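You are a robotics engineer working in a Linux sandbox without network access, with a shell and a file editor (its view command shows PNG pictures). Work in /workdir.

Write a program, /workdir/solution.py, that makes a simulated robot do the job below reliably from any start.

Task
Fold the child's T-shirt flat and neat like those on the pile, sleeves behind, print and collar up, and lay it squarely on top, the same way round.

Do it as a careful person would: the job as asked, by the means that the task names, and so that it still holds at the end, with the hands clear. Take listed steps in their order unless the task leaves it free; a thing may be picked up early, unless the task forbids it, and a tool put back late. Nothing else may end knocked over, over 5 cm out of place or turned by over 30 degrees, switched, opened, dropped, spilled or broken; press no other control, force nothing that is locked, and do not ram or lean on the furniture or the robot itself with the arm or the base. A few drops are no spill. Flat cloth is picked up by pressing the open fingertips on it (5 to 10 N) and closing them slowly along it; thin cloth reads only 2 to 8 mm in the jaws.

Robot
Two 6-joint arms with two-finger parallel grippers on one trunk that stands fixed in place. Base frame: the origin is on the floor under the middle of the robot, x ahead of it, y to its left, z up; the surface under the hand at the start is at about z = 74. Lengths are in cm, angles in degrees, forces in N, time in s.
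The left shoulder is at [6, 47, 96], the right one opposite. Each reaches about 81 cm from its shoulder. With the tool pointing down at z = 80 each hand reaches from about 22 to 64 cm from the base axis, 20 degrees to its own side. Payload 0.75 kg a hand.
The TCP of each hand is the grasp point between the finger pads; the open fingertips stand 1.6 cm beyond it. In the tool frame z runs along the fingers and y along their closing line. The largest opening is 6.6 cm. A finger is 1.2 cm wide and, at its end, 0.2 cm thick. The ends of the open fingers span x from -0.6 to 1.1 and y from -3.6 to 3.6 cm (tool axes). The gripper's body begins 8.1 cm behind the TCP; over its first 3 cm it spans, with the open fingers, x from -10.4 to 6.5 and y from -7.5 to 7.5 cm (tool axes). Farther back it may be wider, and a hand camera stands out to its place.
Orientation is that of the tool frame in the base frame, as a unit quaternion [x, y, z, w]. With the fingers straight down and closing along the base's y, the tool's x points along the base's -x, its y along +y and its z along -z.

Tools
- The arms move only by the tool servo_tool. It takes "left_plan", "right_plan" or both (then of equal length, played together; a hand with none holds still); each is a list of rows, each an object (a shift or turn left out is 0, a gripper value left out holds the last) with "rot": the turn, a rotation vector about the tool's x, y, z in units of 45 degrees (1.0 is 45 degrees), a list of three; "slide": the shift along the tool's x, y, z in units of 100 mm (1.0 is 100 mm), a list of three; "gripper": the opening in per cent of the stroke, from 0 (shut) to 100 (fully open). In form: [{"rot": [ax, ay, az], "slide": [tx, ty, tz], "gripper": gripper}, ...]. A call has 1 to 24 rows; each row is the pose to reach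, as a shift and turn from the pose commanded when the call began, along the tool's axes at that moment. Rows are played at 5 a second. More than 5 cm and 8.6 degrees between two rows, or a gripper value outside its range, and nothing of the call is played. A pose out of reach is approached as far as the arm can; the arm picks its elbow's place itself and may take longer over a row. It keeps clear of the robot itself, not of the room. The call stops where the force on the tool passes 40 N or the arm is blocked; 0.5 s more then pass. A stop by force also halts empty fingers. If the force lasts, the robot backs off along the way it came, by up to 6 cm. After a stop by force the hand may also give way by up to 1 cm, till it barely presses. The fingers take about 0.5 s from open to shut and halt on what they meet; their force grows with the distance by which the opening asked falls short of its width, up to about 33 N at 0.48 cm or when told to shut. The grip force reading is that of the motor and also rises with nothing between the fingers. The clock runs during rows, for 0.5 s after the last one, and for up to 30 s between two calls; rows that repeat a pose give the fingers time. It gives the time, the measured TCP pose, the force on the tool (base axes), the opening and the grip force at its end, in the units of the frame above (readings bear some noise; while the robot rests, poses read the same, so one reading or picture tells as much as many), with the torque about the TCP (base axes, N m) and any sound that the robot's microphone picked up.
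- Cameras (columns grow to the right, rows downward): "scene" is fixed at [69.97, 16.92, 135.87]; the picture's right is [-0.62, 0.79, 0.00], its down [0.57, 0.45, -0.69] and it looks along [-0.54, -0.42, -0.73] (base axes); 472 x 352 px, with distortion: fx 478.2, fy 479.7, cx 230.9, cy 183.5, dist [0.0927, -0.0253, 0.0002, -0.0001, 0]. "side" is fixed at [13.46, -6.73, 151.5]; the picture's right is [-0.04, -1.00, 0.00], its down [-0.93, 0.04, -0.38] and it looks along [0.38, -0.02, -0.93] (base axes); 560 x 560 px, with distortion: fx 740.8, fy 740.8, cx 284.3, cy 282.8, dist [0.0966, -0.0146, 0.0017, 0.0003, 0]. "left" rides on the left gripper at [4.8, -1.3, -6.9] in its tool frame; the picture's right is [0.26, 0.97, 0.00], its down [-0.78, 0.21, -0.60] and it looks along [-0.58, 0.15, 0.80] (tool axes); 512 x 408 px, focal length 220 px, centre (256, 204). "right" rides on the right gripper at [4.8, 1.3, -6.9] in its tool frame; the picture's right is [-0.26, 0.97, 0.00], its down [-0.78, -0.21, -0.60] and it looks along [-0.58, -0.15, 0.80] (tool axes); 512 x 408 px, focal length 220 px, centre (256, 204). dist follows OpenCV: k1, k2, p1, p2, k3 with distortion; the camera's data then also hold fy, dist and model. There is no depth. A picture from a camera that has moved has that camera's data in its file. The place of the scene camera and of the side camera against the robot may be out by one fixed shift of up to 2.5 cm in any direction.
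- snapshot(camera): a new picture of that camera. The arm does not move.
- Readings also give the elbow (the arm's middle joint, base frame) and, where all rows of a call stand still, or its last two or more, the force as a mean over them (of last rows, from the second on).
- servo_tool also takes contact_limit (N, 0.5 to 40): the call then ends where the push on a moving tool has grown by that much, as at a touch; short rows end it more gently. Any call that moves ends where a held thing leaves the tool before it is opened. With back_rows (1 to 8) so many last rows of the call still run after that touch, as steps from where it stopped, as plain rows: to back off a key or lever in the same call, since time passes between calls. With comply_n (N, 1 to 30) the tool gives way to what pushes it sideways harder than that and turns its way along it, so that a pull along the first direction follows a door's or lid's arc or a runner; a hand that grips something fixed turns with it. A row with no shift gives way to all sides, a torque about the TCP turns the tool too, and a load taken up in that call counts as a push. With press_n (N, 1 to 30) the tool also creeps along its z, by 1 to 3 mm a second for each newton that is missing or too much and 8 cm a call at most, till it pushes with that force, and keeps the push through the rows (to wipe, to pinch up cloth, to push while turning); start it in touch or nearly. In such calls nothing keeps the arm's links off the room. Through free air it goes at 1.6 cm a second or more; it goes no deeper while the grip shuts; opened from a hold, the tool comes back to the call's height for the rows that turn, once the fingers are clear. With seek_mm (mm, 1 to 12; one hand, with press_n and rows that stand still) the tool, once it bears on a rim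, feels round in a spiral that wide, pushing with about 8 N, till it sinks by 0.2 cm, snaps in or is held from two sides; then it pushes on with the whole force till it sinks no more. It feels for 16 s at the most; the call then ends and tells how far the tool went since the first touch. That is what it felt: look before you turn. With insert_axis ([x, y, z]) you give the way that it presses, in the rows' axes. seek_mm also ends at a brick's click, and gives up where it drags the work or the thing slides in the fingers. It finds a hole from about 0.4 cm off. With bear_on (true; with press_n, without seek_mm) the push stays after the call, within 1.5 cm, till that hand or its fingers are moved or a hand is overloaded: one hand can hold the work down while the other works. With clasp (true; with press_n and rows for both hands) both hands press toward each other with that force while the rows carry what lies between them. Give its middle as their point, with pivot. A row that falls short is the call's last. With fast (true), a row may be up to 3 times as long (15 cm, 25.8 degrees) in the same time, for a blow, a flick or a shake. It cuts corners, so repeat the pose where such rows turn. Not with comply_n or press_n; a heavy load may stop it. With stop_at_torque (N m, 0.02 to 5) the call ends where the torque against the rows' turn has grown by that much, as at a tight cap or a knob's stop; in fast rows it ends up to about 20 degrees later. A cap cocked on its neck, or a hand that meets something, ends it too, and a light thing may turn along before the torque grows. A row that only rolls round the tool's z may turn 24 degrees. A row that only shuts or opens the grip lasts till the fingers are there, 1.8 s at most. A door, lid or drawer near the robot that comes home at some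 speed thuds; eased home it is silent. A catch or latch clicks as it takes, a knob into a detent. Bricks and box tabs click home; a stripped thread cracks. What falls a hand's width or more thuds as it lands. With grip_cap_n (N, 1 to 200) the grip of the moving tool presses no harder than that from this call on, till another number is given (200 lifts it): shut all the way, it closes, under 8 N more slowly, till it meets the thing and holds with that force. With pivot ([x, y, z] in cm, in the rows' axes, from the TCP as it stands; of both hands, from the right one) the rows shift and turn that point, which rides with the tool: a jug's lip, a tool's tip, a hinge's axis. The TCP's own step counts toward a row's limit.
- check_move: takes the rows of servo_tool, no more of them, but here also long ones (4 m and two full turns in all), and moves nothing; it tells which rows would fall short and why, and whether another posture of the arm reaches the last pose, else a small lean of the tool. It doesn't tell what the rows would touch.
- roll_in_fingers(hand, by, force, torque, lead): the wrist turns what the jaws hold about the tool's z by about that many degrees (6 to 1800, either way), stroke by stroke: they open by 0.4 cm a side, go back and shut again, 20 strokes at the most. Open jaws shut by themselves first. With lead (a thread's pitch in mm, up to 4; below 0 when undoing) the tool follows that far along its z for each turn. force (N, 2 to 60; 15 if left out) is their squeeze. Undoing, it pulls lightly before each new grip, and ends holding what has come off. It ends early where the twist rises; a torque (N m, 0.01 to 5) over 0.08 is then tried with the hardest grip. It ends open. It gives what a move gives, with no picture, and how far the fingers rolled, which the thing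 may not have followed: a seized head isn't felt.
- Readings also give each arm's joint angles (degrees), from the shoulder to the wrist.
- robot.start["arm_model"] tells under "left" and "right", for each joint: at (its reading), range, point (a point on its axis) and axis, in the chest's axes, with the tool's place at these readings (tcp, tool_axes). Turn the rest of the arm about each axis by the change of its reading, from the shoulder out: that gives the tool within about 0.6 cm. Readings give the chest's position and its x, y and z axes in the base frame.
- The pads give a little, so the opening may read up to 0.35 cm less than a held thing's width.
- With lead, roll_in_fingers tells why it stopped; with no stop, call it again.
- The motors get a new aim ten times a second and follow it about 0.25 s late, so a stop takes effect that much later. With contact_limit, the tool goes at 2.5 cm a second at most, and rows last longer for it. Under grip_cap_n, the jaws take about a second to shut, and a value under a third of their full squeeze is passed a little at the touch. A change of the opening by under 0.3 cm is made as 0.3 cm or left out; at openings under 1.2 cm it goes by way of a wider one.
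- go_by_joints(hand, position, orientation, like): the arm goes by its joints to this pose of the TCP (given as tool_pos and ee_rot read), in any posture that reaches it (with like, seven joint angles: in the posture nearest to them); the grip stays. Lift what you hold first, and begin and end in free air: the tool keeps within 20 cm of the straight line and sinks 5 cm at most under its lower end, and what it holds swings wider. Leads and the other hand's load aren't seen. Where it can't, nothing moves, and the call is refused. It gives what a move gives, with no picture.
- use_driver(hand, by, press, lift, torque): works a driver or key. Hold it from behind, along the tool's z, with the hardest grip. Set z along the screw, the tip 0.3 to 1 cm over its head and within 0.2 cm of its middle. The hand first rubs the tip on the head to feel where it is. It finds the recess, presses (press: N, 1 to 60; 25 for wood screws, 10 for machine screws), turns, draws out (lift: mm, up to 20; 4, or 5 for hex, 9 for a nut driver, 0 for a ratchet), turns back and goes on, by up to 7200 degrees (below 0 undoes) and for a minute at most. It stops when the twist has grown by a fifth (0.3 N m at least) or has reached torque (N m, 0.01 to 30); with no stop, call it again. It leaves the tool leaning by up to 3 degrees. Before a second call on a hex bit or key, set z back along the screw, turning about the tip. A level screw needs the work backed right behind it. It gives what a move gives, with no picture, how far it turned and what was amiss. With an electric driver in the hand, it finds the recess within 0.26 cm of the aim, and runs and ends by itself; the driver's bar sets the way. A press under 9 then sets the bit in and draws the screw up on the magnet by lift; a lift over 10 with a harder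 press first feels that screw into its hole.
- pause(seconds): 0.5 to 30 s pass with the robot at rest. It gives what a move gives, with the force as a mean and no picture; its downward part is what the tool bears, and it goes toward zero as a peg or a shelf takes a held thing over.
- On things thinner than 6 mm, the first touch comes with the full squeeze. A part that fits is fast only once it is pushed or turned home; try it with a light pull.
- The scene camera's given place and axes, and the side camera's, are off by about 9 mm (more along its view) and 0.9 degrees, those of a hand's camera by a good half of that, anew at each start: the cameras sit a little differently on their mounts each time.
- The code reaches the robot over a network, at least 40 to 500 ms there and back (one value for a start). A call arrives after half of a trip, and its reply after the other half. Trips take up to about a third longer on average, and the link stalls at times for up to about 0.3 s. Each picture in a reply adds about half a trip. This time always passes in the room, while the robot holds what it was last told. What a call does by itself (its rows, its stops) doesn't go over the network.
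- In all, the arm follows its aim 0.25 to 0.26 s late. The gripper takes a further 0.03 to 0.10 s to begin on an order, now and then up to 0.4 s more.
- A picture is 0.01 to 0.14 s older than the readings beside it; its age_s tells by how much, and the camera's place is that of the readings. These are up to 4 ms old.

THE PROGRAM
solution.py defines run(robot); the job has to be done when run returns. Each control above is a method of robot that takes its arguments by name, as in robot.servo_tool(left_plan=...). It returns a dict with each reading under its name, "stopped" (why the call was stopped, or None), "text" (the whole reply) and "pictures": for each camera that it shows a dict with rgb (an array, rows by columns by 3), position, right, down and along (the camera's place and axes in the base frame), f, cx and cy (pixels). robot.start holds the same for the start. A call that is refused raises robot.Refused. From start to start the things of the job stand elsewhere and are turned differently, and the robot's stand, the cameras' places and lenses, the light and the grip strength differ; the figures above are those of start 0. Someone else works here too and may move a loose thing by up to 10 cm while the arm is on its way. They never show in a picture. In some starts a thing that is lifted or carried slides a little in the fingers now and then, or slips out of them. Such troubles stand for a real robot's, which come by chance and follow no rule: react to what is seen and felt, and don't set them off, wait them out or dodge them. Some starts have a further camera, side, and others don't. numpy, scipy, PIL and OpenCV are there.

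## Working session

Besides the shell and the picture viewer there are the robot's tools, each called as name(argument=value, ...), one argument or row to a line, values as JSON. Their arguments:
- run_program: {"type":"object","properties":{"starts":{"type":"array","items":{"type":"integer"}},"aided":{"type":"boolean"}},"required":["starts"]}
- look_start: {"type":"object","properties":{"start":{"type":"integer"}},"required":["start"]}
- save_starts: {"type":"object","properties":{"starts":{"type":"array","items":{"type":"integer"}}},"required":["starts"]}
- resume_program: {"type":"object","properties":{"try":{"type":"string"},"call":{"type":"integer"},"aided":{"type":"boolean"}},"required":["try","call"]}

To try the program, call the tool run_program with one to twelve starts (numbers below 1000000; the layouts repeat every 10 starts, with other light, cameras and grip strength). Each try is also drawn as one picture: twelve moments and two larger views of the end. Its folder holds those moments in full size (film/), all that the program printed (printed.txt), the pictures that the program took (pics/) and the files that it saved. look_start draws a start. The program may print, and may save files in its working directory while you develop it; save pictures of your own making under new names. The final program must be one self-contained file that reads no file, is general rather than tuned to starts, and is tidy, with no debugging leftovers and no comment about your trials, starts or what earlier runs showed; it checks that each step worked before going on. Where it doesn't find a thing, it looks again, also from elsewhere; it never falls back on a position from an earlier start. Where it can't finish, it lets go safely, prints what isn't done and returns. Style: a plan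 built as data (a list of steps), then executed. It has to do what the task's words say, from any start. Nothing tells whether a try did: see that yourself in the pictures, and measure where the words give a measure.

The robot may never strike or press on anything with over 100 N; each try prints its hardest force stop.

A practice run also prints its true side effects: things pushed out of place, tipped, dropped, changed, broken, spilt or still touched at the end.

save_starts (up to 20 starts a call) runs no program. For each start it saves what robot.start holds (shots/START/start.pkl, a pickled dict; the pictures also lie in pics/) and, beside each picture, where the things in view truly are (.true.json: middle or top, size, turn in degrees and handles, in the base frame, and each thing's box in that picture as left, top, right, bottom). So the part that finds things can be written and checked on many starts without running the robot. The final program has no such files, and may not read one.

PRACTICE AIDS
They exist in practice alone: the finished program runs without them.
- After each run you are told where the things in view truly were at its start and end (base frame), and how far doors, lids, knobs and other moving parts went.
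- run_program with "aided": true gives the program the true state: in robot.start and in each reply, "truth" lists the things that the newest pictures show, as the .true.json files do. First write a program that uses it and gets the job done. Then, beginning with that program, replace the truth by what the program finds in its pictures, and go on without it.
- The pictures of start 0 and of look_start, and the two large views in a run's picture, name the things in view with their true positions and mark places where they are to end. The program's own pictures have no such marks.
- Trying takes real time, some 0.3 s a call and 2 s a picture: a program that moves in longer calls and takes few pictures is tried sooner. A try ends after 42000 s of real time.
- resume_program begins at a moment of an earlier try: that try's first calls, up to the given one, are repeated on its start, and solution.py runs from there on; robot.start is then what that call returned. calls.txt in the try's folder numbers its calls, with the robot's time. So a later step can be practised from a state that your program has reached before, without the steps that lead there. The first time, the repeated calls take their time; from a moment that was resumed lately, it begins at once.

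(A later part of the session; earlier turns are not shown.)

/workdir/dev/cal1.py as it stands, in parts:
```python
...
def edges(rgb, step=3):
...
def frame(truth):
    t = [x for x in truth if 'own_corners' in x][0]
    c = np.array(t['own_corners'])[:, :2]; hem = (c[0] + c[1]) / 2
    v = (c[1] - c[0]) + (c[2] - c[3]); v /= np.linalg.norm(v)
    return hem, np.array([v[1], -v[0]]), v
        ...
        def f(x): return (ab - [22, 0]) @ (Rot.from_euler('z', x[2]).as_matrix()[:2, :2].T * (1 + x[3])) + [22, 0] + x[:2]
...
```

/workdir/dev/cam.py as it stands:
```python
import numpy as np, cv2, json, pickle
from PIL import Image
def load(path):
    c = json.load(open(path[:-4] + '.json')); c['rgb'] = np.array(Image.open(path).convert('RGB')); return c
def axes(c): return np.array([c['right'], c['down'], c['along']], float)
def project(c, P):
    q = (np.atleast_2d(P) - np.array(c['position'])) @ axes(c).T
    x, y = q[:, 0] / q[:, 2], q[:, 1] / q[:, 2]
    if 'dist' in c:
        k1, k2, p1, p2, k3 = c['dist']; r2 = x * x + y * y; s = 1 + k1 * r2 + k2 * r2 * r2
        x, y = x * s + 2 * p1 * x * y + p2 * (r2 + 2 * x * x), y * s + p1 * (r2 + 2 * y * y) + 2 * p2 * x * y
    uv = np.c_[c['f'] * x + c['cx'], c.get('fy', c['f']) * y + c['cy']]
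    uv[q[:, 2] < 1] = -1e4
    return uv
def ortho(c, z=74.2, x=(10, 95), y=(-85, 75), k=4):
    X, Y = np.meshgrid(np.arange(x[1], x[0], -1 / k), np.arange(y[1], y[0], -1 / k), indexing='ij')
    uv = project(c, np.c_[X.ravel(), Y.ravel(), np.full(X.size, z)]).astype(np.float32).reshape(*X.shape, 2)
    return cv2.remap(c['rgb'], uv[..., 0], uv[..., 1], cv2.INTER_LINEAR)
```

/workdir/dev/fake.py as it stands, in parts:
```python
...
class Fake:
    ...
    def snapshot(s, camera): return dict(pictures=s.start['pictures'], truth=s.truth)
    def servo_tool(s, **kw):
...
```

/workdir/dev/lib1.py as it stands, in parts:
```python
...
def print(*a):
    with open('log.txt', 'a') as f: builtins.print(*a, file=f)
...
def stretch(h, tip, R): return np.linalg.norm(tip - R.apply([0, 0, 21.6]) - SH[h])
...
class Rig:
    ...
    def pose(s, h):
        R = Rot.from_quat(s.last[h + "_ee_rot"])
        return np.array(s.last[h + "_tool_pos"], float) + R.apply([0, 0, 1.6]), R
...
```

```bash
cd /workdir/dev; cat > core.py <<'E'
import cv2
import numpy as np
from scipy import ndimage
from scipy.optimize import least_squares
from scipy.spatial.transform import Rotation

HANDS = ("left", "right")
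TABLE = 74.0                     # height of the table top
TIP = np.array([0, 0, 1.6])      # fingertips in the tool frame
STROKE = 6.6                     # largest opening of a gripper
JOINTS = [0, 1, 3, 4, 5, 6]      # the six real joints among the seven readings

# Half the outline of the garment: along it from the hem, and sideways from its middle line.
PATTERN = np.array([[0, 0], [0, 16.65], [26.4, 16.65], [24.8, 20.25], [33.9, 25.8], [34.6, 25.2],
                    [40.3, 15.5], [43.8, 6.8], [45.1, 5.2], [44.1, 3.6], [43.6, 1.7], [43.5, 0]])
MIDDLE = 22.5                    # distance of the garment's middle from its hem


class GiveUp(Exception):
    """The job cannot be finished."""


# ---------------------------------------------------------------- geometry

def vec(*values):
    return np.array(values, float)


def unit(heading):
    """Level unit vector with this heading (degrees)."""
    return vec(np.cos(np.radians(heading)), np.sin(np.radians(heading)), 0)


def heading_of(v):
    return np.degrees(np.arctan2(v[1], v[0]))


def wrap(angle):
    return (angle + 180) % 360 - 180


def turn(rotvec):
    """Matrix of a rotation vector in degrees."""
    return cv2.Rodrigues(np.radians(np.asarray(rotvec, float)))[0]


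def rotvec_of(matrix):
    return Rotation.from_matrix(matrix).as_rotvec(degrees=True)


def tilted(angle, toward):
    """Rotation that swings downward fingers by an angle toward a heading."""
    return turn(angle * unit(toward - 90))


def upright(yaw):
    """Fingers down, closing across this heading."""
    return turn([0, 0, yaw]) @ np.diag([-1.0, 1.0, -1.0])


class Frame:
    """Place of a flat thing on the table: its middle and the heading of its collar."""

    def __init__(self, x, y, heading):
        self.centre, self.heading = vec(x, y, 0), heading

    def at(self, along, across, z=TABLE):
        return self.centre + along * unit(self.heading) + across * unit(self.heading + 90) + [0, 0, z]

    def local(self, points):
        axes = np.array([unit(self.heading), unit(self.heading + 90)])[:, :2]
        return (np.asarray(points)[..., :2] - self.centre[:2]) @ axes.T

    def __repr__(self):
        return f"({self.centre[0]:.1f}, {self.centre[1]:.1f}) heading {self.heading:.1f}"


def shirt_outline(left=None, right=None):
    """Outline about the shirt's middle; a folded side is given by its half widths at hem and shoulder."""
    halves = []
    for fold in (left, right):
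        if fold is None:
            halves.append(PATTERN)
        else:
            shoulder = np.interp(fold[1], PATTERN[7:4:-1, 1], PATTERN[7:4:-1, 0])
            halves.append(np.vstack([[0, 0], [0, fold[0]], [shoulder, max(fold[1], 7.0)], PATTERN[7:]]))
    return np.vstack([halves[0], halves[1][-2:0:-1] * [1, -1]]) - [MIDDLE, 0]


def outside(points, polygon):
    """Signed distance of points from a polygon, positive outside."""
    step = np.roll(polygon, -1, 0) - polygon
    rel = points[:, None] - polygon
    share = np.clip((rel * step).sum(2) / ((step * step).sum(1) + 1e-9), 0, 1)
    distance = np.sqrt(((rel - share[..., None] * step) ** 2).sum(2).min(1))
    spans = (rel[..., 1] < 0) != (rel[..., 1] < step[:, 1])
    ahead = rel[..., 0] < rel[..., 1] * step[:, 0] / np.where(step[:, 1] == 0, 1e-9, step[:, 1])
    return np.where((spans & ahead).sum(1) % 2, -distance, distance)


def soften(errors):
    """Residuals under a Cauchy loss, so that stray points carry little weight."""
    return np.sign(errors) * np.sqrt(np.log1p(errors ** 2))


# ---------------------------------------------------------------- arms

class Arm:
    """Kinematics of one arm, with the errors of its joint readings and of its camera's mount."""

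    def __init__(self, start, hand):
        model, chest = start["arm_model"][hand], vec(*start["chest position"])
        self.axes = np.array(model["axis"], float)[JOINTS]
        self.points = np.array(model["point"], float)[JOINTS] + chest
        self.zero = np.array(model["at"], float)[JOINTS]
        self.range = np.array(model["range"], float)[JOINTS]
        self.tool = np.array(model["tool_axes"], float).T
        self.tip = vec(*model["tcp"]) + chest + self.tool @ TIP
        self.shoulder = self.points[1]
        self.hand_length = np.linalg.norm(self.tip - self.points[4])
        self.errors = np.zeros(12)       # six joint offsets, then the camera's turn and shift

    def forward(self, angles):
        """Fingertip, tool axes and Jacobian at these joint angles."""
        rot, shift, axes, points = np.eye(3), np.zeros(3), [], []
        for axis, point, angle in zip(self.axes, self.points, angles - self.zero):
            axes.append(rot @ axis)
            points.append(rot @ point + shift)
            joint = turn(axis * angle)
            shift, rot = shift + rot @ (point - joint @ point), rot @ joint
        tip = rot @ self.tip + shift
        jacobian = np.vstack([np.radians(np.cross(axes, tip - np.array(points))).T, np.array(axes).T])
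        return tip, rot @ self.tool, jacobian

    def inverse(self, tip, rot, angles):
        """Joint angles near the given ones that reach a pose."""
        for _ in range(30):
            now, now_rot, jacobian = self.forward(angles)
            miss = np.r_[tip - now, rotvec_of(rot @ now_rot.T)]
            if np.abs(miss).max() < 0.02:
                break
            step = np.linalg.solve(jacobian.T @ jacobian + 1e-4 * np.eye(6), jacobian.T @ miss)
            angles = angles + step * min(1, 20 / np.abs(step).max())
        return angles

    def within_reach(self, tip, rot, limit=57.5):
        """The orientation, leant away from the shoulder as far as it takes to reach the tip."""
        away = heading_of(tip - self.shoulder)
        for angle in np.arange(0, 60, 0.5):
            leant = tilted(angle, away) @ rot
            if np.linalg.norm(tip - self.hand_length * leant[:, 2] - self.shoulder) <= limit:
                break
        return leant


# ---------------------------------------------------------------- pictures

def cloth_and_table(rgb):
    """Masks of the teal cloth and of the bare table."""
    red, green, blue = cv2.GaussianBlur(rgb.astype(np.float32), (0, 0), 0.8).transpose(2, 0, 1)
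    cloth = ((green - red) / (green + red + 20) > 0.12) & (green > 35)
    cloth = ndimage.binary_opening(cloth, np.ones((3, 3)))
    return cloth, (red > 90) & (red > 1.1 * blue) & (red > green)


def cloth_edges(rgb, cloth):
    """Sub-pixel points at which cloth borders on something brighter and warmer than a gripper."""
    image = cv2.GaussianBlur(rgb.astype(np.float32), (0, 0), 0.8)
    found = [np.zeros((0, 2))]
    for contour in cv2.findContours(cloth.astype(np.uint8), cv2.RETR_EXTERNAL, cv2.CHAIN_APPROX_NONE)[0]:
        if cv2.contourArea(contour) < 400:
            continue
        line = ndimage.gaussian_filter1d(contour[:, 0].astype(float), 2, axis=0, mode="wrap")
        normal = (np.roll(line, -1, 0) - np.roll(line, 1, 0))[:, ::-1] * [-1, 1]
        normal /= np.linalg.norm(normal, axis=1, keepdims=True) + 1e-9
        line, normal = line[::5], normal[::5]
        probes = (line[:, None] + np.arange(-4, 4.1, 0.5)[:, None] * normal[:, None]).astype(np.float32)
        colours = cv2.remap(image, probes[..., 0], probes[..., 1], cv2.INTER_LINEAR)
        inner, outer = colours[:, 0], colours[:, -1]
        good = ((probes > 1) & (probes < vec(*rgb.shape[1::-1]) - 2)).all((1, 2))
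        good &= (outer[:, 0] > 0.8 * inner[:, 1]) & (outer[:, 0] > outer[:, 2]) & (inner[:, 1] > 1.2 * inner[:, 0])
        warmth = colours[..., 0] - colours[..., 1]
        share = np.clip((warmth - warmth[:, :1]) / (warmth[:, -1:] - warmth[:, :1] + 1e-6), 0, 1)
        found.append((line + (4.25 - 0.5 * share.sum(1))[:, None] * normal)[good])
    return np.vstack(found)


class View:
    """A picture from a hand camera, with the arm's posture as it was taken."""

    def __init__(self, picture, hand, arm, angles):
        self.hand, self.arm, self.angles, self.rgb = hand, arm, angles, picture["rgb"]
        self.focal, self.middle = picture["f"], vec(picture["cx"], picture["cy"])
        tip, rot, _ = arm.forward(angles)
        self.mount = rot.T @ (vec(*picture["position"]) - tip)
        self.mount_axes = rot.T @ np.array([picture["right"], picture["down"], picture["along"]], float).T
        self.cloth, self.table = cloth_and_table(self.rgb)
        self.edges = cloth_edges(self.rgb, self.cloth)

    def camera(self, errors=None):
        errors = self.arm.errors if errors is None else errors
        tip, rot, _ = self.arm.forward(self.angles + errors[:6])
        return tip + rot @ (self.mount + errors[9:]), rot @ turn(errors[6:9]) @ self.mount_axes

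    def on_plane(self, pixels, z, errors=None):
        """Where pixels lie on a level plane, and how far that is from the camera."""
        place, axes = self.camera(errors)
        rays = np.c_[(pixels - self.middle) / self.focal, np.ones(len(pixels))] @ axes.T
        offsets = rays * ((z - place[2]) / np.minimum(rays[:, 2], -1e-3))[:, None]
        return place[:2] + offsets[:, :2], np.linalg.norm(offsets, axis=1)

    def sample(self, image, points):
        """Values of an image of this view at points in the room; zero where it does not show them."""
        place, axes = self.camera()
        seen = (points - place) @ axes
        pixels = (seen[..., :2] / np.maximum(seen[..., 2:], 1e-3) * self.focal + self.middle).astype(np.float32)
        pixels = np.clip(pixels, -9, 9999)
        return cv2.remap(image.astype(np.float32), pixels[..., 0], pixels[..., 1], cv2.INTER_LINEAR)


def grid(frame, along, across, z, step):
    """Points of a level grid in a frame, as an array of rows along it and columns across it."""
    a, b = np.meshgrid(np.arange(*along, step), np.arange(*across, step), indexing="ij")
    return frame.at(a[..., None], b[..., None], z)


def cloth_map(views, points):
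    """From +1 where the views agree on cloth to -1 where they agree on table; 0 where none sees either."""
    cloth = sum(view.sample(view.cloth, points) for view in views)
    table = sum(view.sample(view.table, points) for view in views)
    return (cloth - table) / np.maximum(cloth + table, 1)


def search_outline(views, polygon, headings):
    """The frame in which an outline best covers the cloth in the views, anywhere on the table."""
    points = grid(Frame(0, 0, 0), (-20, 130), (-120, 120), TABLE, 1.0)
    seen = cloth_map(views, points).astype(np.float32)
    patch = grid(Frame(0, 0, 0), (-34, 35), (-34, 35), TABLE, 1.0)
    best = (-np.inf, None)
    for heading in headings:
        distance = outside(Frame(0, 0, heading).local(patch).reshape(-1, 2), polygon).reshape(patch.shape[:2])
        pattern = np.where(distance < 0, 1, np.where(distance < 5, -1, 0)).astype(np.float32)
        _, score, _, (column, row) = cv2.minMaxLoc(cv2.matchTemplate(seen, pattern, cv2.TM_CCORR))
        if score > best[0]:
            best = (score, Frame(*points[row + 34, column + 34, :2], heading))
    return best[1]


def calibrate(views, arms, frame):
    """Fit the arms' errors and the flat shirt's place to its edges; gives the place and the share that fits."""
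    spread = np.r_[np.tile([2.5] * 6 + [0.5] * 3 + [0.35] * 3, 2), 50, 50, 90, 0.01]
    first = np.r_[np.zeros(24), frame.centre[:2], frame.heading, 1]
    polygon = shirt_outline()

    def misses(x, view, pixels):
        errors = x[:12] if view.hand == HANDS[0] else x[12:24]
        points, reach = view.on_plane(pixels, TABLE + 0.25, errors)
        return outside(Frame(*x[24:27]).local(points), polygon * x[27]) / np.maximum(reach / 30, 0.6), reach

    def residuals(x, chosen, scale):
        parts = [0.4 * soften(misses(x, view, pixels)[0] / scale) for view, pixels in chosen]
        return np.concatenate(parts + [(x - first) / spread])

    x = np.r_[arms[HANDS[0]].errors, arms[HANDS[1]].errors, first[24:]]
    for scale, gate in ((2.0, 8.0), (0.6, 4.0), (0.15, 2.0)):
        chosen = []
        for view in views:
            miss, reach = misses(x, view, view.edges)
            pixels = view.edges[(np.abs(miss) < gate) & (reach < 60)]
            chosen.append((view, pixels[::1 + len(pixels) // 80]))
        x = least_squares(residuals, x, x_scale=np.minimum(spread, 2), args=(chosen, scale), max_nfev=15).x
    arms[HANDS[0]].errors, arms[HANDS[1]].errors = x[:12], x[12:24]
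    shares = []
    for view in views:
        miss, reach = misses(x, view, view.edges)
        near = np.abs(miss[(np.abs(miss) < 5) & (reach < 60)])
        if len(near) >= 25:
            shares.append(np.mean(near < 0.4))
    return Frame(*x[24:27]), shares
E
cat > t1.py <<'E'
from core import *
import pickle, sys, time
from cal1 import frame as tframe
np.set_printoptions(linewidth=200, suppress=True, precision=2)
def tf(truth):
    hem, u, v = tframe(truth); return Frame(*(hem + 22.5 * u), heading_of(u))
for k in map(int, sys.argv[1:]):
    c = pickle.load(open(f'../runs/005_start{k}/cal.pkl', 'rb')); st = c['start']
    for pick in (0, 1):
        arms = {h: Arm(st, h) for h in HANDS}
        V = [View(d['pic'], d['hand'], arms[d['hand']], np.array(d['q'])[JOINTS]) for d in c['data']]
        use = [v for h in HANDS for v in [x for x in V if x.hand == h and len(x.edges) > 60][pick::3][:5]]
        t = time.time(); f0 = search_outline(use, shirt_outline(), range(-45, 46, 5)); f, sh = calibrate(use, arms, f0); T = tf(st['truth'])
        e = []
        for v in V:
            if v in use: continue
            p, r = v.on_plane(v.edges, 74.25); m = np.abs(outside(f.local(p), shirt_outline()))[r < 45]; m = m[m < 4]
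            if len(m) > 20: e.append(np.median(m))
        print(k, len(use), 'coarse', f0, 'fit', f, 'true', T, 'shares', np.array(sh).min().round(2), 'held-out', np.percentile(e, [50, 90]), f'{time.time()-t:.0f}s', arms['left'].errors[:6].round(1), arms['right'].errors[:6].round(1))
E
python3 t1.py 2 4 6 13 19
```

```text
2 10 coarse (47.0, 13.0) heading 5.0 fit (47.9, 9.7) heading 2.7 true (47.8, 10.5) heading 3.4 shares 0.99 held-out [0.09 0.16] 4s [ 0.6  0.2 -1.   1.  -0.9 -4. ] [-0.1  0.3  0.3 -2.1  0.9  1.9]
2 10 coarse (48.0, 12.0) heading 5.0 fit (48.0, 9.4) heading 2.1 true (47.8, 10.5) heading 3.4 shares 0.99 held-out [0.17 0.24] 4s [ 0.9  0.5 -1.4  0.8 -0.9 -4.3] [-0.6  0.1  0.2 -1.7  1.2  1.9]
4 8 coarse (46.0, 15.0) heading 10.0 fit (46.3, 13.7) heading 10.6 true (46.5, 14.0) heading 10.9 shares 1.0 held-out [0.15 0.71] 3s [ 1.5 -0.   0.1 -2.7 -1.3 -2.3] [ 0.2  1.5 -1.3 -0.8  0.9 -0.8]
4 8 coarse (46.0, 15.0) heading 10.0 fit (46.4, 13.6) heading 10.7 true (46.5, 14.0) heading 10.9 shares 0.98 held-out [0.14 0.21] 3s [ 1.9  0.2 -0.9 -2.9 -0.5 -2. ] [ 0.1  0.1  0.3 -1.   0.4 -0.9]
6 10 coarse (45.0, -8.0) heading 5.0 fit (45.6, -8.2) heading 2.3 true (45.4, -8.2) heading 2.1 shares 0.89 held-out [0.08 0.14] 4s [ 0.7  0.1  0.2 -1.3 -1.8 -1. ] [-0.3 -0.1  0.4  0.3 -1.4  0.3]
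6 10 coarse (45.0, -8.0) heading 5.0 fit (45.3, -8.1) heading 2.0 true (45.4, -8.2) heading 2.1 shares 0.97 held-out [0.11 0.15] 3s [ 0.8 -0.2  0.4 -1.2 -1.4 -1.2] [ 0.1 -0.3  0.6  0.2 -1.2  1. ]
13 10 coarse (44.0, 10.0) heading 10.0 fit (44.4, 9.3) heading 6.2 true (44.5, 9.1) heading 6.4 shares 0.93 held-out [0.1  0.25] 4s [ 2.4  0.9 -0.7 -6.5 -0.5 -0.5] [-0.4 -0.5 -0.   0.3  0.9  1.9]
13 9 coarse (44.0, 9.0) heading 5.0 fit (44.2, 10.1) heading 6.6 true (44.5, 9.1) heading 6.4 shares 0.93 held-out [0.12 0.32] 4s [ 1.5  0.1  1.  -6.2 -1.5 -0.8] [ 0.2  0.6 -1.6  0.2  1.4  2.3]
19 7 coarse (43.0, 3.0) heading 5.0 fit (42.7, 4.1) heading 1.1 true (42.7, 3.7) heading 1.0 shares 0.87 held-out [0.09 0.42] 3s [ 0.4  0.3 -0.4 -2.6 -0.3 -1.5] [-2.1  0.1 -0.4  4.5  1.   2.2]
19 6 coarse (44.0, 4.0) heading 5.0 fit (42.4, 4.0) heading 1.0 true (42.7, 3.7) heading 1.0 shares 0.88 held-out [0.12 0.23] 3s [ 0.4  0.1  0.8 -1.9 -1.4 -2. ] [-1.1  0.4 -0.7  3.3  1.2  4.1]
```

```bash
cd /workdir/dev; python3 - <<'E'
s = open('core.py').read()
s = s.replace('''        return np.concatenate(parts + [(x - first) / spread])
''', '''        for view, _ in chosen:       # the fingertips are close to where they are read
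            errors = x[:6] if view.hand == HANDS[0] else x[12:18]
            parts.append((view.arm.forward(view.angles + errors)[0] - view.tip) / 1.2)
        return np.concatenate(parts + [(x - first) / spread])
''')
s = s.replace('''        tip, rot, _ = arm.forward(angles)
        self.mount = rot.T @ (vec(*picture["position"]) - tip)''', '''        self.tip, rot, _ = arm.forward(angles)
        self.mount = rot.T @ (vec(*picture["position"]) - self.tip)''')
s = s.replace('''    def within_reach(self, tip, rot, limit=57.5):
        """The orientation, leant away from the shoulder as far as it takes to reach the tip."""
        away = heading_of(tip - self.shoulder)
        for angle in np.arange(0, 60, 0.5):
            leant = tilted(angle, away) @ rot
            if np.linalg.norm(tip - self.hand_length * leant[:, 2] - self.shoulder) <= limit:
                break
        return leant
''', '''    def stretch(self, tip, rot):
        """Distance of the wrist from the shoulder."""
        return np.linalg.norm(tip - self.hand_length * rot[:, 2] - self.shoulder)

    def within_reach(self, tip, rot, toward=None):
        """The orientation, leant as far as it takes to reach the tip: away from the shoulder, or toward a heading."""
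        toward = heading_of(tip - self.shoulder) if toward is None else toward
        for angle in np.arange(0, 55, 0.5):
            leant = tilted(angle, toward) @ rot
            if self.stretch(tip, leant) <= REACH:
                break
        return leant
''')
s = s.replace("JOINTS = [0", "REACH = 57.5                     # longest distance of a wrist from its shoulder that is used\nJOINTS = [0")
s += '''

def fit_outline(views, outline, frame, sizes, z, avoid=None):
    """Fit an outline, a function of some sizes, to the cloth's edges; gives its frame, sizes and the misses."""
    points = []
    for view in views:
        found, reach = view.on_plane(view.edges, z)
        points.append(found[reach < 60])
    points = np.vstack(points)
    if avoid is not None:
        points = points[outside(points, avoid) > 0]
    first = np.r_[frame.centre[:2], frame.heading, sizes]
    spread = np.r_[30, 30, 60, np.full(len(sizes), 2.0)]

    def misses(x, chosen):
        return outside(Frame(*x[:3]).local(chosen), outline(*x[3:]))

    def residuals(x, chosen, scale):
        return np.r_[soften(misses(x, chosen) / scale), (x - first) / spread]

    x = first
    for scale, gate in ((2.0, 8.0), (0.7, 4.0), (0.3, 2.0)):
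        chosen = points[np.abs(misses(x, points)) < gate]
        x = least_squares(residuals, x, args=(chosen, scale), max_nfev=20).x
    miss = misses(x, points)
    return Frame(*x[:3]), x[3:], miss[miss < 8]


# ---------------------------------------------------------------- motion

class Rig:
    """Both arms, moved by true fingertip poses. A row is (tip, orientation, opening in cm)."""

    def __init__(self, robot):
        self.robot, self.reply = robot, robot.start
        self.arms = {hand: Arm(robot.start, hand) for hand in HANDS}
        self.order = {}      # the pose last commanded, in the robot's own uncorrected terms
        self.goal = {}       # the row last asked for
        self.trim = {hand: np.zeros(3) for hand in HANDS}
        for hand in HANDS:
            self.adopt(hand, self.width(hand))

    def angles(self, hand):
        return np.array(self.reply[hand + "_joint angles"], float)[JOINTS]

    def width(self, hand):
        return self.reply[hand + "_grip_width"]

    def pose(self, hand):
        arm = self.arms[hand]
        return arm.forward(self.angles(hand) + arm.errors[:6])[:2]

    def reading(self, hand):
        rot = Rotation.from_quat(self.reply[hand + "_ee_rot"]).as_matrix()
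        return vec(*self.reply[hand + "_tool_pos"]) + rot @ TIP, rot

    def adopt(self, hand, opening):
        """Take the pose at which the hand stands as the commanded one."""
        self.order[hand], self.goal[hand] = self.reading(hand), (*self.pose(hand), opening)
        self.trim[hand] = np.zeros(3)

    def recover_order(self, hand):
        """Pressing shifts the command along the fingers; tell how far from the force and the arm's springiness."""
        tip, rot = self.order[hand]
        now = self.reading(hand)[0]
        give = np.sum((now - self.arms[hand].shoulder)[:2] ** 2) / 18000
        height = now[2] - self.reply[hand + "_force"][2] * give
        self.order[hand] = (tip + rot[:, 2] * (height - tip[2]) / rot[2, 2], rot)

    def play(self, paths, **options):
        """Play rows for one or both hands together; False if the robot stopped them."""
        orders = {}
        for hand, path in paths.items():
            arm, orders[hand] = self.arms[hand], []
            angles = self.angles(hand)
            for tip, rot, opening in path:
                angles = arm.inverse(tip + self.trim[hand], rot, angles)
                if (angles < arm.range[:, 0]).any() or (angles > arm.range[:, 1]).any():
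                    raise GiveUp(f"the {hand} arm cannot reach {np.round(tip)}")
                orders[hand].append((*arm.forward(angles - arm.errors[:6])[:2], opening))
        orders = self.subdivided(orders)
        for first in range(0, len(next(iter(orders.values()))), 24):
            plans = {}
            for hand, rows in orders.items():
                rows, (origin, axes) = rows[first:first + 24], self.order[hand]
                plans[hand + "_plan"] = [
                    {"slide": (axes.T @ (tip - origin - (rot - axes) @ TIP) / 10).tolist(),
                     "rot": (rotvec_of(axes.T @ rot) / 45).tolist(),
                     "gripper": float(np.clip(100 * opening / STROKE, 0, 100))} for tip, rot, opening in rows]
                self.order[hand] = rows[-1][:2]
            self.reply = self.robot.servo_tool(**plans, **options)
            if self.reply["stopped"]:
                for hand, path in paths.items():
                    self.adopt(hand, path[-1][2])
                return False
        for hand, path in paths.items():
            self.goal[hand] = path[-1]
            if "press_n" in options:
                self.recover_order(hand)
        return True

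    def subdivided(self, orders):
        """The same rows with more put in wherever a step is too long for the robot."""
        last = {hand: (*self.order[hand], self.goal[hand][2]) for hand in orders}
        result = {hand: [] for hand in orders}
        for rows in zip(*orders.values()):
            count = max(steps_between(last[hand], row, 4.6) for hand, row in zip(orders, rows))
            for hand, row in zip(orders, rows):
                result[hand] += between(last[hand], row, count)
                last[hand] = row
        return result

    def move(self, goals, pace=4.4):
        """Move in straight lines; a hand is leant on the way where it would not reach."""
        count = max(steps_between(self.goal[hand], row, pace) for hand, row in goals.items())
        self.trim.update({hand: np.zeros(3) for hand in goals})
        return self.play({hand: self.reachable(hand, between(self.goal[hand], row, count))
                          for hand, row in goals.items()})

    def reachable(self, hand, rows):
        return [(tip, self.arms[hand].within_reach(tip, rot), opening) for tip, rot, opening in rows]

    def steer(self, hands, shift=(0, 0, 0)):
        """Make up for what the soft joints fall short of the last row, while moving on by a small shift."""
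        paths = {}
        for hand in hands:
            tip, rot, opening = self.goal[hand]
            self.trim[hand] = np.clip(self.trim[hand] + tip - self.pose(hand)[0], -2, 2)
            paths[hand] = [(tip + np.multiply(shift, share), rot, opening) for share in (0.6, 1)]
        return self.play(paths)

    def view(self, hand):
        picture = self.robot.snapshot(camera=hand)["pictures"][hand]
        return View(picture, hand, self.arms[hand], self.angles(hand))

    def viewpoint(self, hand, target, yaw, height, lean=0):
        """A row from which the part of the picture that the fingers leave free is centred on a target."""
        arm = self.arms[hand]
        for angle in np.arange(lean, 60, 1.0):
            rot = tilted(angle, heading_of(target - arm.shoulder)) @ upright(yaw)
            sight = rot @ vec(-0.19, 0, 0.98)
            tip = target + sight * height / sight[2] - rot @ vec(4.8, 0, -8.5)
            if arm.stretch(tip, rot) < REACH - 2:
                break
        return np.maximum(tip, [27, -np.inf, -np.inf]), rot, STROKE


def steps_between(a, b, pace):
    """Rows needed from one row to another."""
    angle = np.linalg.norm(rotvec_of(b[1] @ a[1].T))
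    return max(1, int(np.ceil(np.linalg.norm(b[0] - a[0]) / pace)), int(np.ceil(angle / (8.4 if pace > 4.5 else 7.5))))


def between(a, b, count):
    """Evenly spaced rows after one row up to another."""
    swing = rotvec_of(b[1] @ a[1].T)
    return [(a[0] + (b[0] - a[0]) * t, turn(swing * t) @ a[1], a[2] + (b[2] - a[2]) * t)
            for t in np.arange(1, count + 1) / count]
'''
open('core.py', 'w').write(s)
E
python3 t1.py 2 13 19
```

```text
2 10 coarse (47.0, 13.0) heading 5.0 fit (47.9, 10.3) heading 3.0 true (47.8, 10.5) heading 3.4 shares 0.98 held-out [0.08 0.2 ] 6s [ 0.2 -0.5  0.3  1.  -1.4 -4.2] [ 0.2  0.7 -0.7 -2.2  1.2  2. ]
2 10 coarse (48.0, 12.0) heading 5.0 fit (47.9, 10.0) heading 2.6 true (47.8, 10.5) heading 3.4 shares 0.92 held-out [0.12 0.22] 5s [ 0.3 -0.2  0.1  1.  -1.5 -4.5] [ 0.   0.5 -0.4 -2.   1.3  2. ]
13 10 coarse (44.0, 10.0) heading 10.0 fit (44.2, 9.4) heading 6.3 true (44.5, 9.1) heading 6.4 shares 0.93 held-out [0.08 0.18] 5s [ 2.4  0.6 -0.5 -6.5 -0.4 -0.3] [-0.2 -0.4 -0.   0.3  0.9  2. ]
13 9 coarse (44.0, 9.0) heading 5.0 fit (44.2, 9.8) heading 6.4 true (44.5, 9.1) heading 6.4 shares 0.93 held-out [0.1  0.25] 5s [ 1.7  0.2  0.7 -6.2 -1.3 -0.7] [ 0.1  0.3 -1.   0.3  1.1  2.2]
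19 7 coarse (43.0, 3.0) heading 5.0 fit (42.4, 4.1) heading 1.0 true (42.7, 3.7) heading 1.0 shares 0.87 held-out [0.05 0.34] 4s [ 0.7 -0.   0.2 -2.6 -0.5 -1.2] [-1.7  0.1 -0.1  4.4  0.9  2.6]
19 6 coarse (44.0, 4.0) heading 5.0 fit (42.2, 3.9) heading 1.0 true (42.7, 3.7) heading 1.0 shares 0.9 held-out [0.11 0.19] 4s [ 0.6 -0.1  1.  -2.  -1.3 -1.8] [-0.9  0.3 -0.4  3.4  1.1  4.2]
```

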